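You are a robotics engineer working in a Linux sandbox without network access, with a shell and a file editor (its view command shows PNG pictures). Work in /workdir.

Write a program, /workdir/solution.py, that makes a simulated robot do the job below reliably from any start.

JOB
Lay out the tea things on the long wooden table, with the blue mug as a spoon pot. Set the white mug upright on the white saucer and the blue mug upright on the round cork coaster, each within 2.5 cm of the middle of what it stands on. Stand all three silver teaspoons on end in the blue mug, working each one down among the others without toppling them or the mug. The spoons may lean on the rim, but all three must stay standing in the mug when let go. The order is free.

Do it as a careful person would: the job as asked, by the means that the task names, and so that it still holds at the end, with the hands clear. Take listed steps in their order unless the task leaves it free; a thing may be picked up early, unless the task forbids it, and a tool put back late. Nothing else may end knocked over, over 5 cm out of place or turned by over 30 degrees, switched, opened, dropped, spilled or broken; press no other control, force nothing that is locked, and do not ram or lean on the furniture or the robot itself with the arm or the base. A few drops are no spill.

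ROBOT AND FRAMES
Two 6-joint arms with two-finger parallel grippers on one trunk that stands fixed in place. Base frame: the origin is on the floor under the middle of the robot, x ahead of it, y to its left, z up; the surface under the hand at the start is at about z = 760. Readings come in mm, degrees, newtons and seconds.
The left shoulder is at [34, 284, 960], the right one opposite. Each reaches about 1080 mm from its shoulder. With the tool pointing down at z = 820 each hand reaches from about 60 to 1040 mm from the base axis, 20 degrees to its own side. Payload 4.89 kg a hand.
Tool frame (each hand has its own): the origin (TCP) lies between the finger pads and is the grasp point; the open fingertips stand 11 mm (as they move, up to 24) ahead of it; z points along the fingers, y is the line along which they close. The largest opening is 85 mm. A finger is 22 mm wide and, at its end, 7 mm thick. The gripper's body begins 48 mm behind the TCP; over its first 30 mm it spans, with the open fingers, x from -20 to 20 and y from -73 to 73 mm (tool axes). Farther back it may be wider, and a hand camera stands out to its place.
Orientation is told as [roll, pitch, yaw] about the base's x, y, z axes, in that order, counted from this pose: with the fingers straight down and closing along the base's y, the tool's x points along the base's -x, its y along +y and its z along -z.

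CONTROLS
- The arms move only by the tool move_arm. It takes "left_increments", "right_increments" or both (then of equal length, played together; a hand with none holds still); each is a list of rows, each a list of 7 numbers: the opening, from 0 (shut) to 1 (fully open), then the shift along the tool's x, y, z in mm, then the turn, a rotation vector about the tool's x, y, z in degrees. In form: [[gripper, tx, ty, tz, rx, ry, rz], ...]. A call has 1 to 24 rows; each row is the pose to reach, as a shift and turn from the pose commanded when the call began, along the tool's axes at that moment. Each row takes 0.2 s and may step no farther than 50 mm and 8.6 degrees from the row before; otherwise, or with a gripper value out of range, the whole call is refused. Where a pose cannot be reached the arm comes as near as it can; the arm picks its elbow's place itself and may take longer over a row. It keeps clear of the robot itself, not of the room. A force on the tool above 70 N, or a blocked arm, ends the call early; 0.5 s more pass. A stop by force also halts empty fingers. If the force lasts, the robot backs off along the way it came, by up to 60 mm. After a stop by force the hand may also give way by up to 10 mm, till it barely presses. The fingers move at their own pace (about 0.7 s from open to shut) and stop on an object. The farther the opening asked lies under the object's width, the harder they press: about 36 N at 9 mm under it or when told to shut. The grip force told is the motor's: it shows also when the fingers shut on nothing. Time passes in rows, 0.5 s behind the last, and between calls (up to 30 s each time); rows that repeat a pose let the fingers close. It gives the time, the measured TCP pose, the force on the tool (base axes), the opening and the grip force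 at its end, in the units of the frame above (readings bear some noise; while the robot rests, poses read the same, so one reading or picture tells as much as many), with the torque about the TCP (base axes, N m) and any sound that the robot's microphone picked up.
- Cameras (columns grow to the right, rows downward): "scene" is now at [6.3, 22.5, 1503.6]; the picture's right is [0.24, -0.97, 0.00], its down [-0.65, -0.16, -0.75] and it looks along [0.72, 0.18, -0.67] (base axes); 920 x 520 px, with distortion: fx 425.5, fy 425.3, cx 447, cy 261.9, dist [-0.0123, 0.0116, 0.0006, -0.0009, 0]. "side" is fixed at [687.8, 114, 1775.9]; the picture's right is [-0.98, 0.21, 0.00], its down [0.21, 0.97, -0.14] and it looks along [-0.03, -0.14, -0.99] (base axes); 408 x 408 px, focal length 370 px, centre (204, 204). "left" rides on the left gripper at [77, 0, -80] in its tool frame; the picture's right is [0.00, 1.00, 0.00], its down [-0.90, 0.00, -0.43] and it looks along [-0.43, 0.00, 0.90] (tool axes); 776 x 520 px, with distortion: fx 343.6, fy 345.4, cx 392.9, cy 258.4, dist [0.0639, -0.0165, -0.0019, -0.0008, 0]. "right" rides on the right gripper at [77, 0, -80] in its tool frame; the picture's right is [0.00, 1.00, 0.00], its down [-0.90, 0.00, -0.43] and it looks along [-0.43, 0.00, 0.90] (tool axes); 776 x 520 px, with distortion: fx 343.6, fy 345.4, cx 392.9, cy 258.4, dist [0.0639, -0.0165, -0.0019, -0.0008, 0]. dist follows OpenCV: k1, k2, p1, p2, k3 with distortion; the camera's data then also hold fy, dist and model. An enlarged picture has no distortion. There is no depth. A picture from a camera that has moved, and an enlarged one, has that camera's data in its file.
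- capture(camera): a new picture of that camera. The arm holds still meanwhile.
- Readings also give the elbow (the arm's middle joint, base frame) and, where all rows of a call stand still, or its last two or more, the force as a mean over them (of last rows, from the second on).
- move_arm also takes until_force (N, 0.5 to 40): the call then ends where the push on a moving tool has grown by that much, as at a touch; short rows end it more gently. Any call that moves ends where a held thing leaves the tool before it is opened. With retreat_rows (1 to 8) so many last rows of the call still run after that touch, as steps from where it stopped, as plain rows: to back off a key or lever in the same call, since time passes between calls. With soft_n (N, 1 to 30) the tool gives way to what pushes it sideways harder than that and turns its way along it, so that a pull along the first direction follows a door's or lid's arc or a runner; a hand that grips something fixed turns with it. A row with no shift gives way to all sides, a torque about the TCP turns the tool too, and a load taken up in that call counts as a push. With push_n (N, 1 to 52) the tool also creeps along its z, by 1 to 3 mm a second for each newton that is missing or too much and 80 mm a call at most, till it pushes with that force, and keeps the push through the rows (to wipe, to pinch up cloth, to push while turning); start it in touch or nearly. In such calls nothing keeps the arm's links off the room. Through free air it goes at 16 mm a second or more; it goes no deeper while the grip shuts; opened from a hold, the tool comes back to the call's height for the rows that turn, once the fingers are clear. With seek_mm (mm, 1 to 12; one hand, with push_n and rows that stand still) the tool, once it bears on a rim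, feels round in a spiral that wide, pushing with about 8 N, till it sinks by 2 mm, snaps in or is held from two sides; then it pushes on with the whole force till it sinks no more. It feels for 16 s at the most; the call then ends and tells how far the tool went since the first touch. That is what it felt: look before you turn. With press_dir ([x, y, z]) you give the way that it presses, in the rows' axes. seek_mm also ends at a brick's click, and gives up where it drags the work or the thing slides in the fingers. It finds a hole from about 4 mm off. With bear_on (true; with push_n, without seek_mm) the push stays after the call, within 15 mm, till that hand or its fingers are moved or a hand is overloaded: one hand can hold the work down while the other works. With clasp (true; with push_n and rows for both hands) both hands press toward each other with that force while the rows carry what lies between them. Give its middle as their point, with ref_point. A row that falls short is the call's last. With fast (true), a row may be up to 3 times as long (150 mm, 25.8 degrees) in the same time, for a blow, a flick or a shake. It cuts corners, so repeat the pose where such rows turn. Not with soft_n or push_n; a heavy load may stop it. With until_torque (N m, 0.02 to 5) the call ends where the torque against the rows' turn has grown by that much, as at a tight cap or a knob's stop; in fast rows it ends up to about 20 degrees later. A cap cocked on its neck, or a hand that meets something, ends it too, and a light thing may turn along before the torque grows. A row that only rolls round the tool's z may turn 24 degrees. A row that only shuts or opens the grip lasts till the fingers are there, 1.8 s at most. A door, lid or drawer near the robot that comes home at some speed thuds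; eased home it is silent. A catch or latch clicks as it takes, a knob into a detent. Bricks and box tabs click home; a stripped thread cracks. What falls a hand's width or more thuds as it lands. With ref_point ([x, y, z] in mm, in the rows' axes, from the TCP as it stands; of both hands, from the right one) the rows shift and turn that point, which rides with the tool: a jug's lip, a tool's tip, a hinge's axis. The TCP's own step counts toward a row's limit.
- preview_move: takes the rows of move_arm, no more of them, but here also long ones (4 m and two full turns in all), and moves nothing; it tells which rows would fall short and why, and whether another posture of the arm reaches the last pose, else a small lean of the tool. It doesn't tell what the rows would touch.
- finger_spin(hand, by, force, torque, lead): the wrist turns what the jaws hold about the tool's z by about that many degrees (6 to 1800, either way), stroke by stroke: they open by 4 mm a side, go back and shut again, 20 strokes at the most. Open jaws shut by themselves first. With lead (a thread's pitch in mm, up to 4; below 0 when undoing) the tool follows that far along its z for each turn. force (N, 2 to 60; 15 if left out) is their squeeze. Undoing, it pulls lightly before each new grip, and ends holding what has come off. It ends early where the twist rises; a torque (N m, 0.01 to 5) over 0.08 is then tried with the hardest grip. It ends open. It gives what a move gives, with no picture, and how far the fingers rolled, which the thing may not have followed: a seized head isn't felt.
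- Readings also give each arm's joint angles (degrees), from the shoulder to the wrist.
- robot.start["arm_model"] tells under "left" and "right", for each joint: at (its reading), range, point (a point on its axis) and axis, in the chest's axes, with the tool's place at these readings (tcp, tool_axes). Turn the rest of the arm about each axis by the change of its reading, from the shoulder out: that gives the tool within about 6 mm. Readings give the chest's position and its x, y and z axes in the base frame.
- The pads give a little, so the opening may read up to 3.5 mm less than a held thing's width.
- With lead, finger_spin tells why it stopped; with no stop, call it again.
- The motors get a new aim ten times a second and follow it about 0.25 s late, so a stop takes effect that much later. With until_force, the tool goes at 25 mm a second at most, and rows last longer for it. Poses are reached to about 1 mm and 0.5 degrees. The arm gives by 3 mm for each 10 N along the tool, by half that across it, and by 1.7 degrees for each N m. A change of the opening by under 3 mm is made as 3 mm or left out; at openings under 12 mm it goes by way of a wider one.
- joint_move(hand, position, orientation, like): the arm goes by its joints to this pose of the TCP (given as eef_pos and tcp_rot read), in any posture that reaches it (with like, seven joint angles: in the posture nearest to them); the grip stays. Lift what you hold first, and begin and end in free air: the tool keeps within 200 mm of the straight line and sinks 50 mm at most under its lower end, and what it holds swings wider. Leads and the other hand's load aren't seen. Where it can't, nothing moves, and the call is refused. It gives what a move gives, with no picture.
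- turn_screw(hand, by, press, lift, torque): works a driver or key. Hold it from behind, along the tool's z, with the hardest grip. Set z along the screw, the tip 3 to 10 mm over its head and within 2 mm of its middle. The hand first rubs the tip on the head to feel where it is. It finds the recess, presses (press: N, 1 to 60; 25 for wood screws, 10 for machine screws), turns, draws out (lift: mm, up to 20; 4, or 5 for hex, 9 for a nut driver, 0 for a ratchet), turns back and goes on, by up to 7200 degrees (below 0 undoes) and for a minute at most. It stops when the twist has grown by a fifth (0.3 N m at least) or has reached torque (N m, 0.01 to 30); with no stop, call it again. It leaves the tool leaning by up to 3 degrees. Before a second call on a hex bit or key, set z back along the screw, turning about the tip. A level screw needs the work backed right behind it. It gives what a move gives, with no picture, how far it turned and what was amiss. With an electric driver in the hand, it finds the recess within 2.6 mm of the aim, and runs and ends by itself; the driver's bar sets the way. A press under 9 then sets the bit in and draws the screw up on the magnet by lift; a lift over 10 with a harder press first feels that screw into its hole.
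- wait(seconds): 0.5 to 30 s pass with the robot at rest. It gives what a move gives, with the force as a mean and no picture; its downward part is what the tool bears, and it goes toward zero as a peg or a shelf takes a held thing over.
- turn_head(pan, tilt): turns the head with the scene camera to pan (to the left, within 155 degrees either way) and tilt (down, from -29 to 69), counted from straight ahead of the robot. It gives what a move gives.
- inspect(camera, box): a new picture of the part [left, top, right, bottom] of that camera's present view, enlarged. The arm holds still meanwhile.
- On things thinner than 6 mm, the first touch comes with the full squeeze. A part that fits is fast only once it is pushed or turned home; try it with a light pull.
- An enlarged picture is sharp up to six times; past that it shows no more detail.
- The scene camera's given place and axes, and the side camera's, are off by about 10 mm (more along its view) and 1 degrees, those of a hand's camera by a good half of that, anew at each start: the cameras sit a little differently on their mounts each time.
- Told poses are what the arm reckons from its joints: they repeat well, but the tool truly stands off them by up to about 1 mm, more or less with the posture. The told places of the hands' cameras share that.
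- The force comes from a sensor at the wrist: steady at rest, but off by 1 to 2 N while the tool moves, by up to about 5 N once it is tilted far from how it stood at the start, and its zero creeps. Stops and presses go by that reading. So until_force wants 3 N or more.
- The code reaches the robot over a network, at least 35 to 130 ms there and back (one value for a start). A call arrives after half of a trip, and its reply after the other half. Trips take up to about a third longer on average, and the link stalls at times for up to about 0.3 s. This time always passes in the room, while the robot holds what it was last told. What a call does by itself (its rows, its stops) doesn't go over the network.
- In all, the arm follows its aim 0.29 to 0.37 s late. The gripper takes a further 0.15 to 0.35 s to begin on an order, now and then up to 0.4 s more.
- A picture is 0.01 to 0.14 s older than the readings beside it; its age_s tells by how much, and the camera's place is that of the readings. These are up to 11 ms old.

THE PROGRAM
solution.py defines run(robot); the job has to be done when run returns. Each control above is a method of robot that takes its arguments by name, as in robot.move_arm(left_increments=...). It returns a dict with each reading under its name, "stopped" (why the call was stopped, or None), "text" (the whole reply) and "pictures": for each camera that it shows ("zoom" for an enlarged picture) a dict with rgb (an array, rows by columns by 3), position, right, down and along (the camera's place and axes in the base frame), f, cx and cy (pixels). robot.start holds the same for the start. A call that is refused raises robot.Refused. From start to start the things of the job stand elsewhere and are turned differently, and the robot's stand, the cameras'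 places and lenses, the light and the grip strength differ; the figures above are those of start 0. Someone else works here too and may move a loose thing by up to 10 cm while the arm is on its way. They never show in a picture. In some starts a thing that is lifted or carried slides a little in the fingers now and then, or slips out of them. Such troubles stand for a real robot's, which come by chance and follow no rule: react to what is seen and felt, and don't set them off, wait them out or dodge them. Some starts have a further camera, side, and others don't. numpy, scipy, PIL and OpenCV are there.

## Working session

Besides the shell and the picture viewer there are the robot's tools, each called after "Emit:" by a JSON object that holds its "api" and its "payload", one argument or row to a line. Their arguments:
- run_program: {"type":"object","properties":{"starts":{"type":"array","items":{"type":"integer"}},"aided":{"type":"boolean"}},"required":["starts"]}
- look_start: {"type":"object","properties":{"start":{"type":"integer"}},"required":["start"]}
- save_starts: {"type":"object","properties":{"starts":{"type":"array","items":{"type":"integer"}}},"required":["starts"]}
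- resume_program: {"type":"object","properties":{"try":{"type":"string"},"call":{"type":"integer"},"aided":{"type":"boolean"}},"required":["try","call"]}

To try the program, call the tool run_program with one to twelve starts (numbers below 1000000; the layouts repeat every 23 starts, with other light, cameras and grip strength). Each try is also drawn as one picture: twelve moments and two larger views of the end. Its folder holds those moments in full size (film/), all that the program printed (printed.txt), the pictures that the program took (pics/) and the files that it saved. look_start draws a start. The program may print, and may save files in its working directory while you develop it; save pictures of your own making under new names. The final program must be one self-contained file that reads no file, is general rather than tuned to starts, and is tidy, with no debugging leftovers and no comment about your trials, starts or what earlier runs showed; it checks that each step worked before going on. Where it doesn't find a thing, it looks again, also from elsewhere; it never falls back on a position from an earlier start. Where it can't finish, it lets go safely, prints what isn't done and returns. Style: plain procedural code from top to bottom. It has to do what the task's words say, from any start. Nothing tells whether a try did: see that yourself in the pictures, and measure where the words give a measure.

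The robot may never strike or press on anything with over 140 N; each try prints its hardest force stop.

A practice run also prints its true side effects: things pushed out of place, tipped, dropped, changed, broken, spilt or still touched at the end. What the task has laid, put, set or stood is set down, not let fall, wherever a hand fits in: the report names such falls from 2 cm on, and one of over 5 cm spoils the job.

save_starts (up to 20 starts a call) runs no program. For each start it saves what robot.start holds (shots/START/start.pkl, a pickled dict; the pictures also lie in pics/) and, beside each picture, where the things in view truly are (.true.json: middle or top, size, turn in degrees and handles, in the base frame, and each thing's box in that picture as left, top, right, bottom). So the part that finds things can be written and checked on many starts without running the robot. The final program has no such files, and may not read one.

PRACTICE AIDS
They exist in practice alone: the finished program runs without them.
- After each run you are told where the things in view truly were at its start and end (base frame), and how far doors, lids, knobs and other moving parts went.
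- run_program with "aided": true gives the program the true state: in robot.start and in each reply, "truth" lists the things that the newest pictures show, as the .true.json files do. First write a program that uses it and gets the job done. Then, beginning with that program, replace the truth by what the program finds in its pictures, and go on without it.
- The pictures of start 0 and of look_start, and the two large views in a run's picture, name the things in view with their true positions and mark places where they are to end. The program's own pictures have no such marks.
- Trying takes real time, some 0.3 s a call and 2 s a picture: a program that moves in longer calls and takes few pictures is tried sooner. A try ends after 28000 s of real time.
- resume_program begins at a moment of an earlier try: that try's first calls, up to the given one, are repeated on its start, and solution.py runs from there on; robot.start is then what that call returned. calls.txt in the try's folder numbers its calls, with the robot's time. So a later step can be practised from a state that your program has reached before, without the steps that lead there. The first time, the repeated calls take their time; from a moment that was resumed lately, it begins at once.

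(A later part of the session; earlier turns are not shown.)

View /workdir/dev/m1.png

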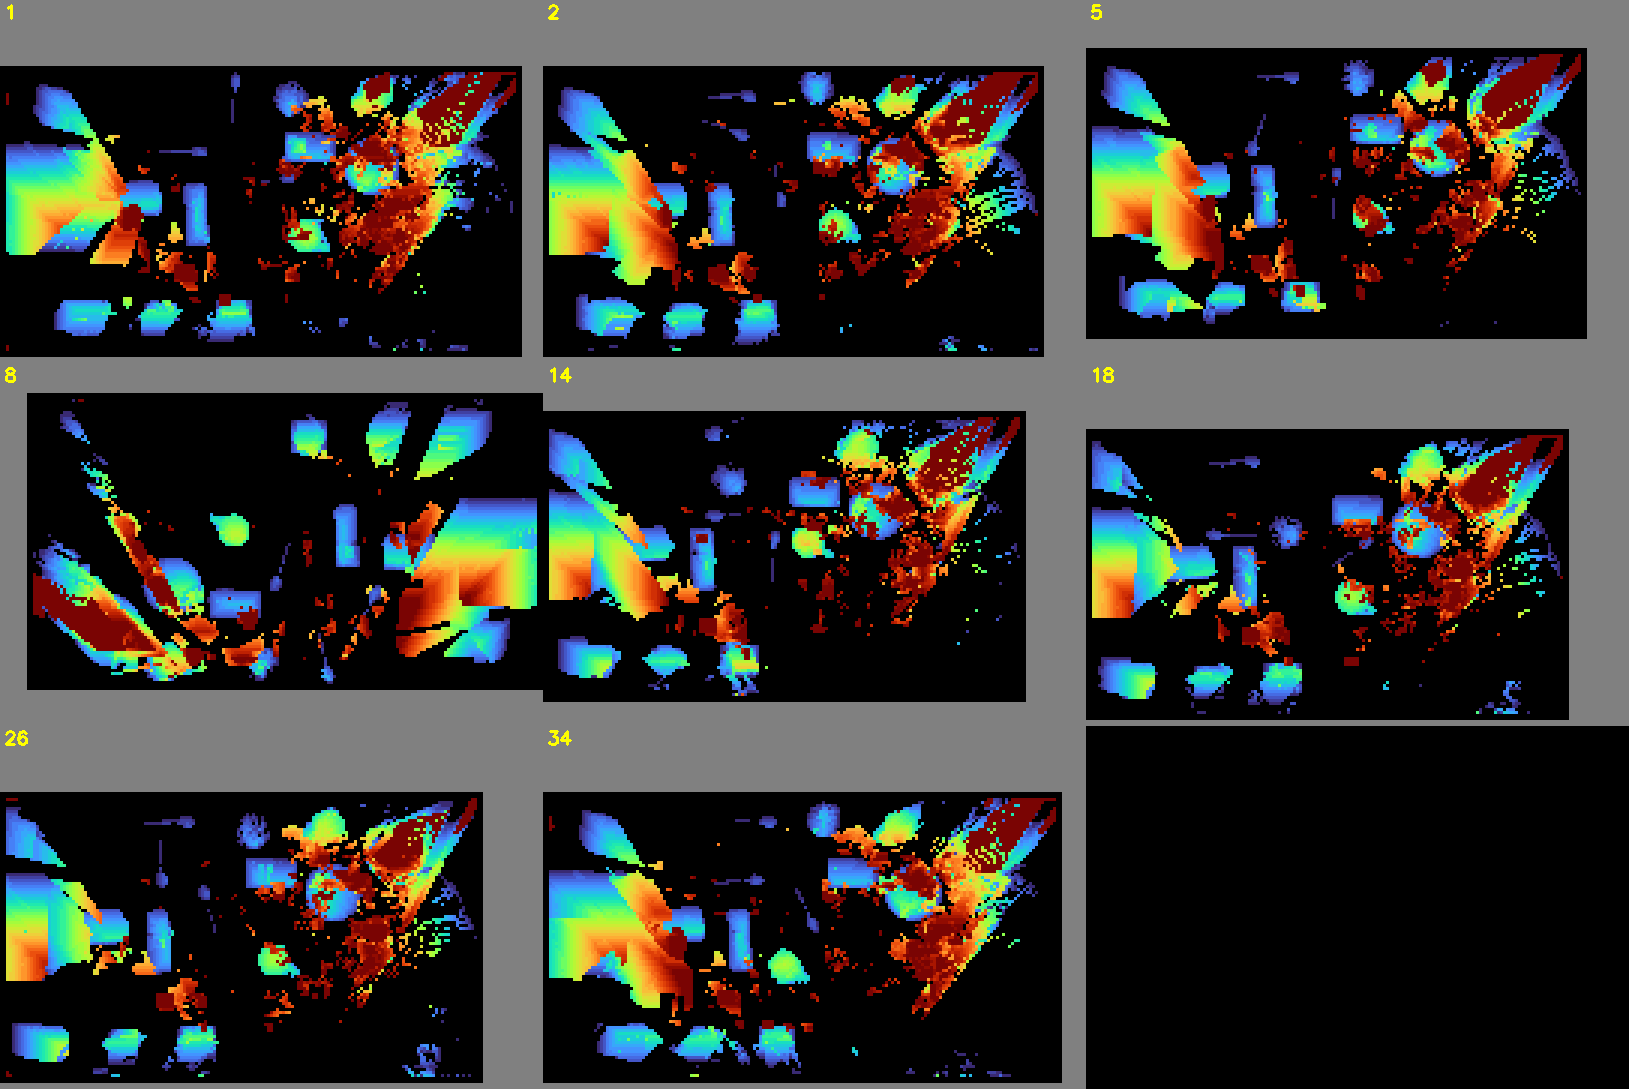

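```bash
cd /workdir; ls; ls src dev runs; wc -l src/*
```

```text
dev
pics
runs
shots
solution.py
src
start0
dev:
base.py
cal.pkl
e1.py
e2.py
e3.py
e4.py
m1.png
m2.png
mont.py
off.py
pm.py
summ.py
t1.py
t2.py
t3.py
vis.py

runs:
003_start0
004_start0
005_start0
006_start1
006_start14
006_start18
006_start2
006_start26
006_start34
006_start5
006_start8

src:
a_kin.py
b_vis.py
  163 src/a_kin.py
  363 src/b_vis.py
  526 total
```

```bash
cd /workdir; cat src/a_kin.py; cat dev/base.py
```

```text
"""Lay out the tea things: each mug on its stand, three teaspoons on end in the blue mug.

Lengths are in mm and angles in degrees, in the robot's base frame.
"""
import cv2
import numpy as np
from scipy import ndimage
from scipy.optimize import least_squares
from scipy.spatial.transform import Rotation

TABLE = 760.0
UP = np.array([0.0, 0.0, 1.0])
TOOL_DOWN = np.diag([-1.0, 1.0, -1.0])
HANDS = ("left", "right")
OTHER = {"left": "right", "right": "left"}
MIRROR = {"left": np.array([1.0, -1.0, 1.0]), "right": np.ones(3)}

# The right arm; the left one is its mirror image.
ARM_BASE = np.array([60.0, -420.0, 960.0])
UPPER_ARM, FOREARM, WRIST_SIDE, WRIST_LINK, TOOL_LENGTH = 425.0, 392.0, 134.0, 100.0, 242.0
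JOINT_LOW = np.array([-60.0, -60.0, 14.0, -55.0, 25.0, -168.0])
JOINT_HIGH = np.array([100.0, 105.0, 156.0, 255.0, 155.0, 168.0])
FULL_OPEN = 85.0

MUG_RADIUS, MUG_HEIGHT, MUG_FLOOR, MUG_WALL = 39.0, 95.0, 7.0, 3.5
STAND_TOP = TABLE + 6.0
STAND_OF = {"blue mug": "coaster", "white mug": "saucer"}
SPOON_HALF = 70.0

state = {}                                  # the robot's newest readings
opening = {hand: FULL_OPEN for hand in HANDS}
mount_error = {camera: np.zeros(6) for camera in ("scene",) + HANDS}


# ---------------------------------------------------------------- geometry

def turn(axis, degrees):
    """Rotation matrices about a base axis, for one angle or an array of them."""
    degrees = np.asarray(degrees, float)
    vectors = degrees.reshape(-1, 1) * np.eye(3)["xyz".index(axis)]
    return Rotation.from_rotvec(vectors, degrees=True).as_matrix().reshape(degrees.shape + (3, 3))


def tool_axes(yaw, tilt=0.0, roll=0.0):
    """Fingers down, leaning by tilt toward the heading yaw; the camera is on the side behind."""
    return turn("z", yaw) @ turn("y", np.negative(tilt)) @ turn("x", roll) @ TOOL_DOWN


def heading(degrees):
    a = np.radians(degrees)
    return np.stack([np.cos(a), np.sin(a), np.zeros_like(a)], -1)


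def bearing(vector):
    return np.degrees(np.arctan2(vector[..., 1], vector[..., 0]))


def wrap(degrees):
    return (np.asarray(degrees) + 180.0) % 360.0 - 180.0


def flat_distance(a, b):
    return np.linalg.norm((np.asarray(a) - b)[..., :2], axis=-1)


def at_height(point, z):
    return np.array([point[0], point[1], z], float)


def apply(matrices, vectors):
    return (matrices @ np.asarray(vectors, float)[..., None])[..., 0]


def inverse_kinematics(hand, p, axes):
    """Elbow-up joint angles for tool poses. Out of reach, the elbow angle is zero."""
    m = MIRROR[hand]
    tx, tz = axes[..., 0] * m, axes[..., 2] * m
    wrist = p * m - TOOL_LENGTH * tz - ARM_BASE
    radius = np.hypot(wrist[..., 0], wrist[..., 1])
    pan = np.arctan2(wrist[..., 1], wrist[..., 0]) - np.arcsin(np.minimum(WRIST_SIDE / radius, 1))
    u = heading(np.degrees(pan))
    swivel = np.arccos(np.clip((tz * np.cross(UP, u)).sum(-1), -1, 1))
    pitch = np.arctan2(-(tz * u).sum(-1), -tz[..., 2])
    w = np.cos(pitch)[..., None] * u - np.sin(pitch)[..., None] * UP
    end = wrist - WRIST_LINK * w
    out, high = (end * u).sum(-1), end[..., 2]
    cosine = (out ** 2 + high ** 2 - UPPER_ARM ** 2 - FOREARM ** 2) / (2 * UPPER_ARM * FOREARM)
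    elbow = np.arccos(np.clip(cosine, -1, 1))
    lift = np.arctan2(out, high) - np.arctan2(FOREARM * np.sin(elbow), UPPER_ARM + FOREARM * np.cos(elbow))
    roll = np.arctan2(-(tx * np.cross(tz, w)).sum(-1), -(tx * w).sum(-1))
    return np.degrees(np.stack([pan, lift, elbow, lift + elbow - pitch, swivel, roll], -1))


def forward_kinematics(hand, q):
    """Tool position, tool axes and the middles of the spheres that cover the arm's links."""
    pan, lift, elbow, bend, swivel, roll = np.moveaxis(np.radians(q)[..., None], -2, 0)
    u = heading(np.degrees(pan[..., 0]))
    v = np.cross(UP, u)
    pitch = lift + elbow - bend
    w = np.cos(pitch) * u - np.sin(pitch) * UP
    tz = np.cos(swivel) * v - np.sin(swivel) * (np.cos(pitch) * UP + np.sin(pitch) * u)
    tx = -np.cos(roll) * w - np.sin(roll) * np.cross(tz, w)
    upper = UPPER_ARM * (np.sin(lift) * u + np.cos(lift) * UP)
    fore = FOREARM * (np.sin(lift + elbow) * u + np.cos(lift + elbow) * UP)
    end = ARM_BASE + upper + fore
    wrist = end + WRIST_SIDE * v + WRIST_LINK * w
    links = [ARM_BASE + t * upper + 138 * v for t in np.linspace(0, 1, 8)]
    links += [ARM_BASE + upper + side * v for side in (-5, 70, 155)]
    links += [end - t * fore + 7 * v for t in np.linspace(0.12, 0.88, 7)]
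    links += [end + side * v for side in (-10, 35, 85, WRIST_SIDE)]
    links += [wrist - back * w for back in (125, 50)] + [wrist + ahead * tz for ahead in (-25, 20, 60)]
    m = MIRROR[hand]
    tx, tz = tx * m, tz * m
    axes = np.stack([tx, np.cross(tz, tx), tz], -1)
    return wrist * m + TOOL_LENGTH * tz, axes, np.stack(links, -2) * m


LINK_RADII = np.array([62.0] * 8 + [68.0] * 3 + [50.0] * 7 + [48.0] * 9)
PAD_SPHERES = 8


def gripper_spheres(width):
    """Rows of x, y, z and radius in the tool frame: pads, fingers, body, then the camera."""
    y = width / 2
    reach = np.sqrt(57.2 ** 2 - (y - 5.5) ** 2) - 43.7
    pad = [(x, y + 4, z + reach, 8) for x in (-6, 6) for z in (5, -8)]
    finger = [(0, y + 10, reach - 21, 16), (0, y + 17, reach - 33, 17), (0, y / 2 + 36, reach / 2 - 47, 17),
              (0, 50 + y / 6, -62, 18), (0, y / 2 + 14, -48, 21), (0, 22, -75, 26)]
    both = [(x, side * y, z, r) for part in (pad, finger) for x, y, z, r in part for side in (-1, 1)]
    body = [(0, 0, -72, 30), (0, 0, -108, 41), (0, 0, -145, 42), (-48, 0, -83, 23), (-48, 0, -105, 23),
            (55, 0, -105, 15), (83, 0, -91, 24)]
    return np.array(both + body, float)


def body_spheres(hand, q, tool_spheres):
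    """Middles and radii of the given tool spheres, followed by those of the arm."""
    p, axes, links = forward_kinematics(hand, q)
    tool = p[..., None, :] + tool_spheres[:, :3] @ np.swapaxes(axes, -1, -2)
    return np.concatenate([tool, links], -2), np.concatenate([tool_spheres[:, 3], LINK_RADII])


def within_limits(q):
    return ((q > JOINT_LOW) & (q < JOINT_HIGH)).all(-1)


def tool_pose(hand):
    axes = Rotation.from_euler("xyz", state[hand + "_tcp_rot"], degrees=True).as_matrix() @ TOOL_DOWN
    return np.array(state[hand + "_eef_pos"], float), axes


def joints(hand):
    return np.delete(np.array(state[hand + "_joint angles"], float), 2)


def grip_width(hand):
    return state[hand + "_gripper_width"]


def note(reply):
    state.update(reply)
    return reply


import numpy as np, cv2, pickle, time
from scipy.spatial.transform import Rotation as Rot
TABLE=760.0
DOWN=np.diag([-1.0,1.0,-1.0])
UP=np.array([0,0,1.0])
SIGN={'left':-1.0,'right':1.0}
def rot(axis,deg): return Rot.from_euler(axis,deg,degrees=True).as_matrix()
def ori(yaw,tilt=0.0,roll=0.0):
    return rot('z',yaw)@rot('y',-tilt)@rot('x',roll)@DOWN
def ik(hand,p,R):
    m=np.array([1,SIGN[hand],1.0])
    tz=R[...,2]*m; tx=R[...,0]*m
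    W=p*m-242*tz-[60,-420,960]
    rho=np.hypot(W[...,0],W[...,1])
    q1=np.arctan2(W[...,1],W[...,0])-np.arcsin(np.clip(134/rho,-1,1))
    u=np.stack([np.cos(q1),np.sin(q1),0*q1],-1); v=np.cross(UP,u)
    q6=np.arccos(np.clip((tz*v).sum(-1),-1,1))
    phi=np.arctan2(-(tz*u).sum(-1),-tz[...,2])
    w=np.cos(phi)[...,None]*u-np.sin(phi)[...,None]*UP
    P=W-100*w
    a,h=(P*u).sum(-1),P[...,2]
    d=np.hypot(a,h)
    q4=np.arccos(np.clip((d*d-425**2-392**2)/(2*425*392),-1,1))
    q2=np.arctan2(a,h)-np.arctan2(392*np.sin(q4),425+392*np.cos(q4))
    q7=np.arctan2(-(tx*np.cross(tz,w)).sum(-1),-(tx*w).sum(-1))
    return np.degrees(np.stack([q1,q2,q4,q2+q4-phi,q6,q7],-1)),d
def fk(hand,q):
    q1,q2,q4,q5,q6,q7=np.moveaxis(np.radians(q)[...,None],-2,0)
    u=np.concatenate([np.cos(q1),np.sin(q1),0*q1],-1); v=np.cross(UP,u)
    phi=q2+q4-q5
    w=np.cos(phi)*u-np.sin(phi)*UP; n=np.cos(phi)*UP+np.sin(phi)*u
    E=[60,-420,960]+425*(np.sin(q2)*u+np.cos(q2)*UP)
    P=E+392*(np.sin(q2+q4)*u+np.cos(q2+q4)*UP)
    tz=v*np.cos(q6)-n*np.sin(q6)
    tx=-w*np.cos(q7)-np.cross(tz,w)*np.sin(q7)
    m=np.array([1,SIGN[hand],1.0])
    tz=tz*m; tx=tx*m
    return (P+134*v+100*w)*m+242*tz,np.stack([tx,np.cross(tz,tx),tz],-1)
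S={}
def note(r):
    S.update({k:v for k,v in r.items() if k!='pictures'}); return r
def pose(hand):
    return np.array(S[hand+'_eef_pos'],float),Rot.from_euler('xyz',S[hand+'_tcp_rot'],degrees=True).as_matrix()@DOWN
def joints(hand): return np.delete(np.array(S[hand+'_joint angles'],float),2)
GRIP={'left':1.0,'right':1.0}
def follow(robot,hand,ps,Rs,**kw):
    for i in range(0,len(ps),24):
        p0,R0=pose(hand)
        rows=[[GRIP[hand],*(R0.T@(p-p0)),*Rot.from_matrix(R0.T@R).as_rotvec(degrees=True)] for p,R in zip(ps[i:i+24],Rs[i:i+24])]
        r=note(robot.move_arm(**{hand+'_increments':[[float(x) for x in w] for w in rows]},**kw))
        if r['stopped']: break
    return r
def line(robot,hand,p,R=None,step=30,turn=6,**kw):
    p0,R0=pose(hand); p=np.array(p,float)
    if R is None: R=R0
    rv=Rot.from_matrix(R0.T@R).as_rotvec()
    n=int(max(1,np.ceil(np.linalg.norm(p-p0)/step),np.ceil(np.degrees(np.linalg.norm(rv))/turn)))
    t=np.arange(1,n+1)/n
    return follow(robot,hand,p0+t[:,None]*(p-p0),R0@Rot.from_rotvec(t[:,None]*rv).as_matrix(),**kw)
def swing(robot,hand,p,R):
    q0=joints(hand); q1,d=ik(hand,np.array(p,float),R)
    if d>816: print('out of reach',d)
    for n in range(1,200):
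        t=np.arange(n+1)/n
        ps,Rs=fk(hand,q0+t[:,None]*(q1-q0))
        if np.linalg.norm(np.diff(ps,axis=0),axis=1).max()<44 and np.degrees(Rot.from_matrix(Rs[:-1].transpose(0,2,1)@Rs[1:]).magnitude()).max()<7.5: break
    return follow(robot,hand,ps[1:],Rs[1:])
def grip(robot,hand,mm):
    GRIP[hand]=mm/85
    return note(robot.move_arm(**{hand+'_increments':[[GRIP[hand],0,0,0,0,0,0]]*2}))
def show(hand,tag=''):
    print(tag,hand,S['clock'],S[hand+'_eef_pos'],S[hand+'_tcp_rot'],'F',S[hand+'_force'],'T',S[hand+'_wrist_torque'],'w',S[hand+'_gripper_width'],S[hand+'_grip_force'],S['stopped'])
```

```bash
cd /workdir; cat src/b_vis.py
```

```text
# ---------------------------------------------------------------- pictures

def camera_frame(view, error=None):
    """Position and axes (right, down, along) of a view's camera, corrected for its mount."""
    error = mount_error[view["camera"]] if error is None else error
    told = np.column_stack([view["right"], view["down"], view["along"]])
    return view["position"] + told @ error[:3], told @ Rotation.from_rotvec(error[3:], degrees=True).as_matrix()


def project(view, points):
    """Pixel columns and rows of points; those behind or far beside the camera fall outside."""
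    eye, axes = camera_frame(view)
    local = (np.asarray(points, float) - eye) @ axes
    depth = np.maximum(local[..., 2], 1.0)
    x, y = local[..., 0] / depth, local[..., 1] / depth
    k1, k2, p1, p2, k3 = view.get("dist", np.zeros(5))
    r2 = np.minimum(x * x + y * y, 2.2)
    gain = 1 + r2 * (k1 + r2 * (k2 + r2 * k3)) + np.clip(2 * p1 * y + 2 * p2 * x, -0.05, 0.05)
    column = view["f"] * (x * gain + p2 * r2)
    row = view.get("fy", view["f"]) * (y * gain + p1 * r2)
    ahead = local[..., 2] > 1
    return (np.where(ahead, np.clip(column + view["cx"], -4e3, 4e3), -4e3).astype(np.float32),
            np.where(ahead, np.clip(row + view["cy"], -4e3, 4e3), -4e3).astype(np.float32))


def sample(view, points, *layers):
    """The named layers of a view at the places where the points show."""
    columns, rows = project(view, points)
    shape = columns.shape
    grid = columns.reshape(-1, shape[-1]), rows.reshape(-1, shape[-1])
    return [cv2.remap(view[layer], *grid, cv2.INTER_LINEAR).reshape(shape) for layer in layers]


def blank_out(view, points):
    """Mark the outline of these points as telling nothing about what lies behind."""
    outline = np.column_stack(project(view, points))
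    outline = outline[outline[:, 0] > -4e3]
    if len(outline) > 2:
        cv2.fillConvexPoly(view["seen"], cv2.convexHull(outline.round().astype(np.int32)), 0.0)


def ramp(values, zero, one):
    return np.clip((values - zero) / (one - zero), 0, 1).astype(np.float32)


def plane_grid(centre, half, step, z):
    """Points of a level rectangle, indexed by x and then y."""
    x, y = (c + step * np.arange(-(h // step), h // step + 1) for c, h in zip(centre[:2], np.broadcast_to(half, 2)))
    return np.stack(np.broadcast_arrays(x[:, None], y[None, :], float(z)), -1)


BALL = np.array([(x, y, z) for x in (-1, 0, 1) for y in (-1, 0, 1) for z in (-1, 0, 1) if (x, y, z) != (0, 0, 0)], float)
BALL /= np.linalg.norm(BALL, axis=1, keepdims=True)
AREA_MIDDLE, AREA_HALF = np.array([660.0, 0.0, TABLE]), np.array([480.0, 720.0])
WOOD_TINT = np.array([0.48, 0.35])          # log(red / green), log(green / blue), counted from grey
colour_reference = {}


def log_chroma(rgb):
    level = np.log(rgb.astype(np.float32) + 6)
    return np.stack([level[..., 0] - level[..., 1], level[..., 1] - level[..., 2]], -1)


def learn_colours(camera, pictures):
    """How the table's wood and grey things look to this camera."""
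    on_table, anywhere = [], []
    for picture in pictures:
        rgb = cv2.blur(picture["rgb"], (3, 3))
        columns, rows = project(dict(picture, camera=camera), plane_grid(AREA_MIDDLE, (220, 350), 8, TABLE))
        inside = (columns > 0) & (columns < rgb.shape[1]) & (rows > 0) & (rows < 0.63 * rgb.shape[0])
        on_table.append(rgb[rows[inside].astype(int), columns[inside].astype(int)])
        anywhere.append(rgb[::4, ::4].reshape(-1, 3))
    on_table, anywhere = log_chroma(np.concatenate(on_table)), np.concatenate(anywhere)
    anywhere = log_chroma(anywhere[(anywhere.max(1) > 70) & (anywhere.max(1) < 245)])
    wood = np.median(on_table[on_table.sum(1) > np.percentile(on_table.sum(1), 25)], 0)
    grey = wood - WOOD_TINT
    for radius in (0.3, 0.2, 0.15):
        near = anywhere[np.linalg.norm(anywhere - grey, axis=1) < radius]
        grey = np.median(near, 0) if len(near) > 50 else grey
    colour_reference[camera] = grey, wood - grey


def make_view(camera, picture):
    """A picture with its colour layers and a mask of what the robot itself doesn't hide."""
    view = dict(picture, camera=camera)
    grey, wood = colour_reference[camera]
    rgb = cv2.GaussianBlur(picture["rgb"].astype(np.float32), (0, 0), 0.6)
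    chroma = log_chroma(rgb) - grey
    brown = (chroma @ wood / (wood @ wood)).astype(np.float32)
    yellow = (chroma @ np.array([-wood[1], wood[0]]) / (wood @ wood)).astype(np.float32)
    view["light"] = np.sqrt(rgb[..., 1] * 255)
    view["brown"] = brown
    view["wood"] = ramp(brown, 0.45, 0.65) * ramp(np.abs(yellow), 0.3, 0.2)
    view["cork"] = ramp(brown, 0.25, 0.4) * ramp(yellow, 0.08, 0.2)
    view["blue"] = ramp(brown, -0.25, -0.5)
    view["white"] = ramp(np.hypot(brown, yellow), 0.5, 0.3) * ramp(rgb[..., 1], 20, 45)
    view["metal"] = ramp(brown, 0.9, 0.15)
    view["robot"] = []
    for hand in HANDS:
        spheres = gripper_spheres(grip_width(hand))
        body = list(zip(*body_spheres(hand, joints(hand), spheres)))
        view["robot"] += body[:len(spheres) - 6] if hand == camera else body
    mask_robot(view)
    return view


def mask_robot(view):
    view["seen"] = np.ones(view["rgb"].shape[:2], np.float32)
    for middle, radius in view["robot"]:
        blank_out(view, middle + (1.08 * radius + 3.5) * BALL)


def sharpness(view, points):
    """Pixels per square mm of table at these points."""
    eye = camera_frame(view)[0]
    distance = np.linalg.norm(points - eye, axis=-1)
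    return view["f"] ** 2 * max(eye[2] - TABLE, 1) / distance ** 3


# ---------------------------------------------------------------- round things

# Height of the outline over the foot, its edges (radius, brighter outward or inward), colour inside.
ROUND = {"mug": (MUG_HEIGHT, ((39.5, -1), (35.5, 0.6)), "white"),
         "glass": (92.0, ((40.5, 0.7), (37.0, -0.7)), "seen"),
         "saucer": (19.0, ((75.0, -1),), "white"),
         "coaster": (5.0, ((49.8, -1),), "cork")}


def correlate(image, kernel):
    return cv2.filter2D(image, -1, kernel.astype(np.float32), borderType=cv2.BORDER_CONSTANT)


def outline_match(view, kind, centre, half, step, foot):
    """For each place of a grid, how well the round thing's outline fits, and how much of it shows."""
    height, edges, colour = ROUND[kind]
    outer = edges[0][0]
    margin = int(outer / step) + 4
    grid = plane_grid(centre, np.add(half, margin * step), step, foot + height)
    light, seen, inside = sample(view, grid, "light", "seen", colour)
    light = cv2.GaussianBlur(light, (0, 0), max(0.6, 0.8 / step))
    seen = cv2.erode(seen, np.ones((5, 5)))
    gx, gy = np.gradient(light, step)
    norm = seen / np.sqrt(gx ** 2 + gy ** 2 + 16)
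    offsets = plane_grid((0, 0), margin * step, step, 0)
    r = np.maximum(np.linalg.norm(offsets, axis=-1), 1e-6)
    rings = [np.exp(-0.5 * ((r - radius) / (0.6 * step + 0.4)) ** 2) for radius, _ in edges]
    kernel = sum(weight * ring / ring.sum() for ring, (_, weight) in zip(rings, edges))
    fit = correlate(gx * norm, kernel * offsets[..., 0] / r) + correlate(gy * norm, kernel * offsets[..., 1] / r)
    shown = correlate(seen, rings[0] / rings[0].sum())
    disc = (r < outer - 3) / (r < outer - 3).sum()
    filled = correlate(inside * seen, disc) / np.maximum(correlate(seen, disc), 0.02)
    core = (slice(margin, -margin),) * 2
    return grid[core], (fit * ramp(filled, 0.3, 0.75))[core], shown[core]


def round_candidates(views, kind, centre, half, foot=TABLE, slack=3.0, count=1):
    """The best places for a round thing with their scores; the views may disagree by slack."""
    total, weight = 0.0, 0.0
    window = np.ones((2 * int(slack / 2) + 1,) * 2)
    for view in views:
        grid, fit, shown = outline_match(view, kind, centre, half, 2.0, foot)
        total, weight = total + cv2.dilate(fit, window), weight + shown
    score = cv2.GaussianBlur(total / np.maximum(weight, max(0.3, 0.25 * len(views))), (0, 0), max(0.5, slack / 4))
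    found = []
    for _ in range(count):
        best = np.unravel_index(score.argmax(), score.shape)
        found.append((at_height(grid[best], foot), float(score[best])))
        score[flat_distance(grid, grid[best]) < 60] = -1
    return found


def fit_round(views, kind, guess, half):
    """The exact place near a guess, the score, and how many whole outlines it rests on."""
    total, weight = 0.0, 0.0
    for view in views:
        grid, fit, shown = outline_match(view, kind, guess, half, 0.5, guess[2])
        total, weight = total + fit, weight + shown
    best = np.unravel_index(total.argmax(), total.shape)
    share = np.maximum(total - 0.85 * total[best], 0) * (flat_distance(grid, grid[best]) < 4) + 1e-12
    place = (grid * share[..., None]).sum((0, 1)) / share.sum()
    return at_height(place, guess[2]), float(total[best] / max(weight[best], 0.2)), float(weight[best])


def calibrate(views, landmarks, rough):
    """Find how each camera sits on its mount, so that all views agree on the round things."""
    cameras = list(mount_error)
    rays = []
    for index, (kind, guess) in enumerate(landmarks):
        for view in views:
            start = guess
            if rough:
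                start = round_candidates([view], kind, guess, 90 if view["camera"] == "scene" else 30, slack=0)[0][0]
            place, score, shown = fit_round([view], kind, start, 6)
            if score > 0.5 and shown > 0.8:
                eye, axes = camera_frame(view)
                rays.append((index, view, (place + ROUND[kind][0] * UP - eye) @ axes))
    spread = np.concatenate([[7, 7, 10, 1, 1, 1]] + [[4, 4, 6, 0.4, 0.4, 0.4]] * 2)
    first = np.concatenate([mount_error[camera] for camera in cameras] + [guess[:2] for _, guess in landmarks])

    def misfit(x):
        errors, places = x[:18].reshape(3, 6), x[18:].reshape(-1, 2)
        misses = []
        for index, view, ray in rays:
            eye, axes = camera_frame(view, errors[cameras.index(view["camera"])])
            ray = axes @ ray
            hit = eye + ray * (TABLE + ROUND[landmarks[index][0]][0] - eye[2]) / ray[2]
            misses += list((hit[:2] - places[index]) * 900 / np.linalg.norm(ray))
        return np.concatenate([misses, x[:18] / spread, (x[18:] - first[18:]) / 50])

    x = least_squares(misfit, first, loss="soft_l1").x
    x = least_squares(misfit, x, loss="cauchy", f_scale=2.0).x
    mount_error.update(zip(cameras, x[:18].reshape(3, 6)))
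    for view in views:
        mask_robot(view)
    return [(kind, at_height(place, TABLE)) for (kind, _), place in zip(landmarks, x[18:].reshape(-1, 2))]


def colour_share(views, points, colour):
    """How much of the points (along their last axis) shows in that colour, over all views."""
    total, weight = 0.0, 0.0
    for view in views:
        value, seen = sample(view, points, colour, "seen")
        total, weight = total + (value * seen).sum(-1), weight + seen.sum(-1)
    return total / np.maximum(weight, 1.0)


def blueness(views, foot):
    """How blue a mug's outer wall is, on the sides that face the cameras."""
    shares = []
    for view in views:
        eye = camera_frame(view)[0]
        if flat_distance(eye, foot) > MUG_RADIUS + 0.15 * (eye[2] - foot[2]):
            wall = MUG_RADIUS * heading(bearing(eye - foot) + np.linspace(-35, 35, 8))
            points = (foot + wall + np.arange(25, 75, 10)[:, None, None] * UP).reshape(1, -1, 3)
            blue, seen = sample(view, points, "blue", "seen")
            if seen.mean() > 0.3:
                shares.append((blue * seen).sum() / seen.sum())
    return float(np.mean(shares)) if shares else 0.5


HANDLE_LOOP = np.array([(56, 79), (64, 77), (70, 69), (72, 59), (70, 48), (65, 38), (57, 29)], float)


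def handle_bearing(views, name, foot):
    angles = np.arange(-180.0, 180.0, 3.0)
    points = foot + heading(angles)[:, None] * HANDLE_LOOP[:, :1] + HANDLE_LOOP[:, 1:] * UP
    share = colour_share(views, points, name.split()[0])
    return float(angles[ndimage.gaussian_filter1d(share, 1.5, mode="wrap").argmax()])


# ---------------------------------------------------------------- spoons

def spoon_shape(grow):
    """A lying spoon's outline, widened by grow, in its own frame: x toward the bowl, z from the table."""
    along = np.arange(-64.0, 18.0, 4.0)
    width = np.interp(along, [-45, 15], [4.2, 1.9]) + grow
    height = np.interp(along, [-45, 15], [2.0, 13.0])
    handle = [np.column_stack([along, side * np.maximum(width, 0), height]) for side in (-1, 1)]
    end = heading(np.linspace(120, 240, 7)) * (4.2 + grow) + [-65.8, 0, 2]
    bowl = heading(np.linspace(-150, 150, 30)) * [22.5 + grow, 14 + grow, 0] + [47.5, 0, 10.5]
    return np.concatenate(handle + [end, end, bowl])


def metal_map(views, centre, half):
    """The views blended on the table's plane: where it isn't wood, and where any view reaches."""
    grid = plane_grid(centre, half, 1.5, TABLE + 7)
    total, weight = 0.0, 0.0
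    for view in views:
        metal, seen = sample(view, grid, "metal", "seen")
        seen = seen * np.minimum(sharpness(view, grid), 0.6)
        total, weight = total + metal * seen, weight + seen
    return grid, np.where(weight > 0.01, total / np.maximum(weight, 0.01), 0.3).astype(np.float32)


def spoon_candidates(views, centre, half, count):
    """The best places and headings for a lying spoon, with their scores."""
    grid, metal = metal_map(views, centre, np.add(half, 90))
    offsets = plane_grid((0, 0), 84, 1.5, 0)
    best, best_yaw = np.full(metal.shape, -1.0), np.zeros(metal.shape)
    for yaw in np.arange(-180.0, 180.0, 4.0):
        x, y = offsets @ heading(yaw), offsets @ heading(yaw + 90)
        oval = np.hypot((x - 47.5) / 22.5, y / 14)
        shaft = (x > -66) & (x < 15)
        parts = (shaft & (np.abs(y) < 2.2), shaft & (np.abs(y - 10) < 2.5), shaft & (np.abs(y + 10) < 2.5),
                 oval < 0.85, (oval > 1.25) & (oval < 1.55) & (x > 25), np.hypot(x + 78, y) < 4)
        handle, one_side, other_side, bowl, around, behind = (correlate(metal, part / part.sum()) for part in parts)
        slim, full = handle - np.maximum(one_side, other_side), bowl - around
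        score = 0.5 * np.minimum(slim, full) + 0.2 * (slim + full) + 0.1 * (handle - behind)
        best_yaw[score > best] = yaw
        best = np.maximum(best, score)
    best[(np.abs(grid[..., :2] - centre[:2]) > half).any(-1)] = -1
    found = []
    for _ in range(count):
        peak = np.unravel_index(best.argmax(), best.shape)
        place, yaw = at_height(grid[peak], TABLE), best_yaw[peak]
        found.append((place, yaw, float(best[peak])))
        x, y = (grid - place) @ heading(yaw), (grid - place) @ heading(yaw + 90)
        best[(np.abs(x) < 80) & (np.abs(y) < 14) | (np.hypot(x, y) < 25)] = -1
        same_bowl = flat_distance(grid + 47.5 * heading(best_yaw), place + 47.5 * heading(yaw)) < 20
        best[same_bowl] = -1
    return found


def fit_spoon(views, place, yaw):
    """The exact place and heading of a lying spoon near a guess, and the contrast along its outline."""
    inner, outer = spoon_shape(-1.8), spoon_shape(2.2)
    steps = np.array([(a, b, c) for a in range(-3, 4) for b in range(-3, 4) for c in range(-3, 4)], float)
    for size in (2.0, 0.8, 0.3):
        places = place + size * (steps[:, :1] * heading(yaw) + steps[:, 1:2] * heading(yaw + 90))
        yaws = yaw + size * steps[:, 2]
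        back = np.swapaxes(turn("z", yaws), 1, 2)
        total, weight = 0.0, 0.0
        for view in views:
            metal_in, seen_in = sample(view, places[:, None] + inner @ back, "metal", "seen")
            metal_out, seen_out = sample(view, places[:, None] + outer @ back, "metal", "seen")
            seen = seen_in * seen_out * min(sharpness(view, place), 2.0)
            total, weight = total + ((metal_in - metal_out) * seen).sum(1), weight + seen.sum(1)
        contrast = total / max(weight.max(), 1.0)
        place, yaw = places[contrast.argmax()], float(wrap(yaws[contrast.argmax()]))
    return place, yaw, float(contrast.max())


# ---------------------------------------------------------------- what stands in the way

CELL = 8.0
CELLS = plane_grid(AREA_MIDDLE, AREA_HALF, CELL, TABLE)
LEVELS = TABLE + CELL * np.arange(46)


def carve_heights(views):
    """The table's outline and an upper bound on the height of everything on it.

    A point in the air is free once bare wood has been seen through it.
    """
    for view in views:
        view["bare"] = cv2.erode(view["wood"] * ramp(view["light"], 70, 90), np.ones((2, 2))) * view["seen"]
    votes = sum(sample(view, CELLS, "bare")[0] > 0.6 for view in views)
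    parts, _ = ndimage.label(ndimage.binary_opening(votes >= 2, iterations=2))
    largest = parts == np.bincount(parts[parts > 0]).argmax()
    corners = cv2.boxPoints(cv2.minAreaRect(np.argwhere(largest)[:, ::-1].astype(np.float32)))
    table = cv2.fillConvexPoly(np.zeros(votes.shape, np.uint8), corners.round().astype(np.int32), 1) > 0
    inner = ndimage.binary_erosion(table, iterations=2)
    heights, rising = np.zeros(votes.shape), inner.copy()
    for z in LEVELS[1:33]:
        points = CELLS + (z - TABLE) * UP
        free, solid = 0, 0
        for view in views:
            bare, seen = sample(view, points, "bare", "seen")
            eye = camera_frame(view)[0]
            behind = eye + (points - eye) * (eye[2] - TABLE) / (eye[2] - z)
            free = free + (bare > 0.6)
            solid = solid + ((bare < 0.3) & (seen > 0.9) & map_value(inner, behind))
        hidden = free < np.where(solid >= 3, 2, 1)
        rising &= hidden
        heights[rising | (hidden & (solid >= 3) & inner)] = z - TABLE
    return table, heights


def map_value(cells, points):
    index = np.rint((points[..., :2] - CELLS[0, 0, :2]) / CELL).astype(int)
    return cells[np.clip(index[..., 0], 0, cells.shape[0] - 1), np.clip(index[..., 1], 0, cells.shape[1] - 1)]
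```

```bash
cd /workdir; cat dev/off.py dev/t2.py dev/mont.py dev/pm.py dev/e4.py
```

```text
import sys,pickle,glob,time,json
sys.path.insert(0,'dev')
from mont import mont
for f in sorted(glob.glob('src/*.py')): exec(compile(open(f).read(),f,'exec'))
def truth_of(s):
    seen={}
    for f in glob.glob(f'shots/{s%23}/pics/*.true.json')+glob.glob(f'shots/{s%23+23}/pics/*.true.json'):
        for t in json.load(open(f))['things']: seen[(t['name'],tuple(t.get('centre',t.get('top'))))]=t
    T={'spoons':[]}
    for (n,c),t in seen.items():
        c=np.array(c)
        if n=='mug' and 'centre' in t: T['blue mug' if t['yaw'] in (110,-70) else 'white mug']=(at_height(c-18.5*heading(t['yaw']),760),t['yaw'])
        if n in('saucer','coaster') and 'top' in t: T[n]=(at_height(c,760),0)
        if n=='teaspoon': T['spoons'].append((at_height(c,760),t['yaw']))
    return T
def load(s,run='006'):
    P=pickle.load(open(f'runs/{run}_start{s}/pics.pkl','rb'))
    for c in mount_error:
        mount_error[c]=np.zeros(6); learn_colours(c,[p for p in P.values() if p['camera']==c])
    V={}
    for k,p in P.items():
        for h in HANDS:
            x,y,z,yaw=(400,-400,1200,0)
            if k[:-1]==h: x,y,yaw=[(450,-130,0),(660,-80,-80),(750,-130,0),(740,-230,80),(760,-200,150),(520,-280,90)][int(k[-1])]; z=1150
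            q=inverse_kinematics(h,np.array([x,y,z])*MIRROR[h],tool_axes(yaw*MIRROR[h][1]))
            state[h+'_joint angles']=np.insert(q,2,0); state[h+'_gripper_width']=85
        V[k]=make_view(p['camera'],p)
    return V
SS=[1,2,5,8,14,18,26,34]
np.set_printoptions(precision=1,suppress=True,linewidth=170)
exec(open('dev/off.py').read())
CAL={}; ims=[]
for s in SS:
    t0=time.time()
    V=load(s); T=truth_of(s); views=list(V.values()); hv=[v for v in views if v['camera']!='scene']
    L=[]
    for kind,n in (('mug',2),('saucer',1),('coaster',1)):
        L+=[(kind,p) for p,sc in round_candidates(hv,kind,AREA_MIDDLE,AREA_HALF,slack=10,count=n)]
    L=calibrate(views,calibrate(views,L,True),False)
    print(s,np.array(list(mount_error.values())).round(1).tolist())
    for kind,g in L:
        p,sc,sh=fit_round(views,kind,g,6)
        n=min(('blue mug','white mug','saucer','coaster'),key=lambda n:flat_distance(T[n][0],p))
        print(f'   {n} {(p-T[n][0])[:2]} {sc:.2f}',(round(blueness(views,p),2),handle_bearing(views,n,p)-T[n][1]) if kind=='mug' else '',end='')
    t1=time.time(); print()
    for p,yaw,sc in spoon_candidates(views,AREA_MIDDLE,AREA_HALF-[60,200],5):
        p,yaw,c=fit_spoon(views,p,yaw); tp,ty=min(T['spoons'],key=lambda t:flat_distance(t[0],p))
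        print(f'   {(p-tp)[:2]} {wrap(yaw-ty):.1f} s{sc:.2f} c{c:.2f};',end='')
    t2=time.time()
    table,H=carve_heights(views)
    print(' t',round(t1-t0),round(t2-t1),round(time.time()-t2)); CAL[s]=dict(mount_error)
    im=cv2.applyColorMap(np.clip(H,0,255).astype(np.uint8),cv2.COLORMAP_TURBO); im[~table]=128; im[table&(H==0)]=0
    ims.append(cv2.resize(im[::-1,::-1],None,fx=3,fy=3,interpolation=0))
mont(ims,3,543,'dev/m1.png',SS)
pickle.dump(CAL,open('dev/cal.pkl','wb'))
import sys,cv2,numpy as np
def mont(files,cols,w,out,labels=None):
    ims=[]
    for i,f in enumerate(files):
        im=cv2.imread(f) if isinstance(f,str) else f
        h=int(im.shape[0]*w/im.shape[1]); im=cv2.resize(im,(w,h),interpolation=cv2.INTER_AREA if w<im.shape[1] else cv2.INTER_CUBIC)
        if labels: cv2.putText(im,str(labels[i]),(4,18),0,0.6,(0,255,255),2)
        ims.append(im)
    H=max(i.shape[0] for i in ims)
    ims=[np.pad(i,((0,H-i.shape[0]),(0,0),(0,0))) for i in ims]
    while len(ims)%cols: ims.append(np.zeros_like(ims[0]))
    cv2.imwrite(out,np.vstack([np.hstack(ims[i:i+cols]) for i in range(0,len(ims),cols)]))
if __name__=='__main__':
    out,cols,w=sys.argv[1],int(sys.argv[2]),int(sys.argv[3]); fs=sys.argv[4:]
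    mont(fs,cols,w,out,[f.replace('/pics','').replace('.png','')[-22:] for f in fs])
import pickle,cv2,sys,glob
sys.path.insert(0,'dev')
from mont import mont
run=sorted(glob.glob('runs/*'))[-1] if sys.argv[1]=='-' else sys.argv[1]
P=pickle.load(open(run+'/pics.pkl','rb'))
ks=sys.argv[4:] or list(P)
mont([P[k]['rgb'][...,::-1].copy() for k in ks],int(sys.argv[2]),int(sys.argv[3]),'dev/m1.png',ks)
def run(robot):
    note(robot.start); pics={}
    def cap(c,name,box=None):
        r=note(robot.capture(camera=c) if box is None else robot.inspect(camera=c,box=box))
        k=c if box is None else 'zoom'
        pics[name]=dict(r['pictures'][k],camera=c,state={a:b for a,b in r.items() if a not in('pictures','text')})
    for h in SIGN:
        p,R=pose(h); r=line(robot,h,[p[0],p[1],1150])
        swing(robot,h,[400,-400*SIGN[h],1200],ori(0))
    note(robot.turn_head(pan=0,tilt=50)); cap('scene','head'); cap('scene','headz',[220,120,680,380])
    for h in SIGN:
        s=SIGN[h]
        for i,(x,y,yaw) in enumerate([(450,-130,0),(660,-80,-80),(750,-130,0),(740,-230,80),(760,-200,150),(520,-280,90)]):
            swing(robot,h,[x,y*s,1150],ori(yaw*s)); cap(h,f'{h}{i}')
        swing(robot,h,[400,-400*SIGN[h],1200],ori(0))
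    pickle.dump(pics,open('pics.pkl','wb'))
```

```bash
cd /workdir; rm -f dev/m1.png; python dev/pm.py runs/006_start1 3 640 head headz left2 right1 right2 right3 right4 right5 left4
```

```text
(no output)
```

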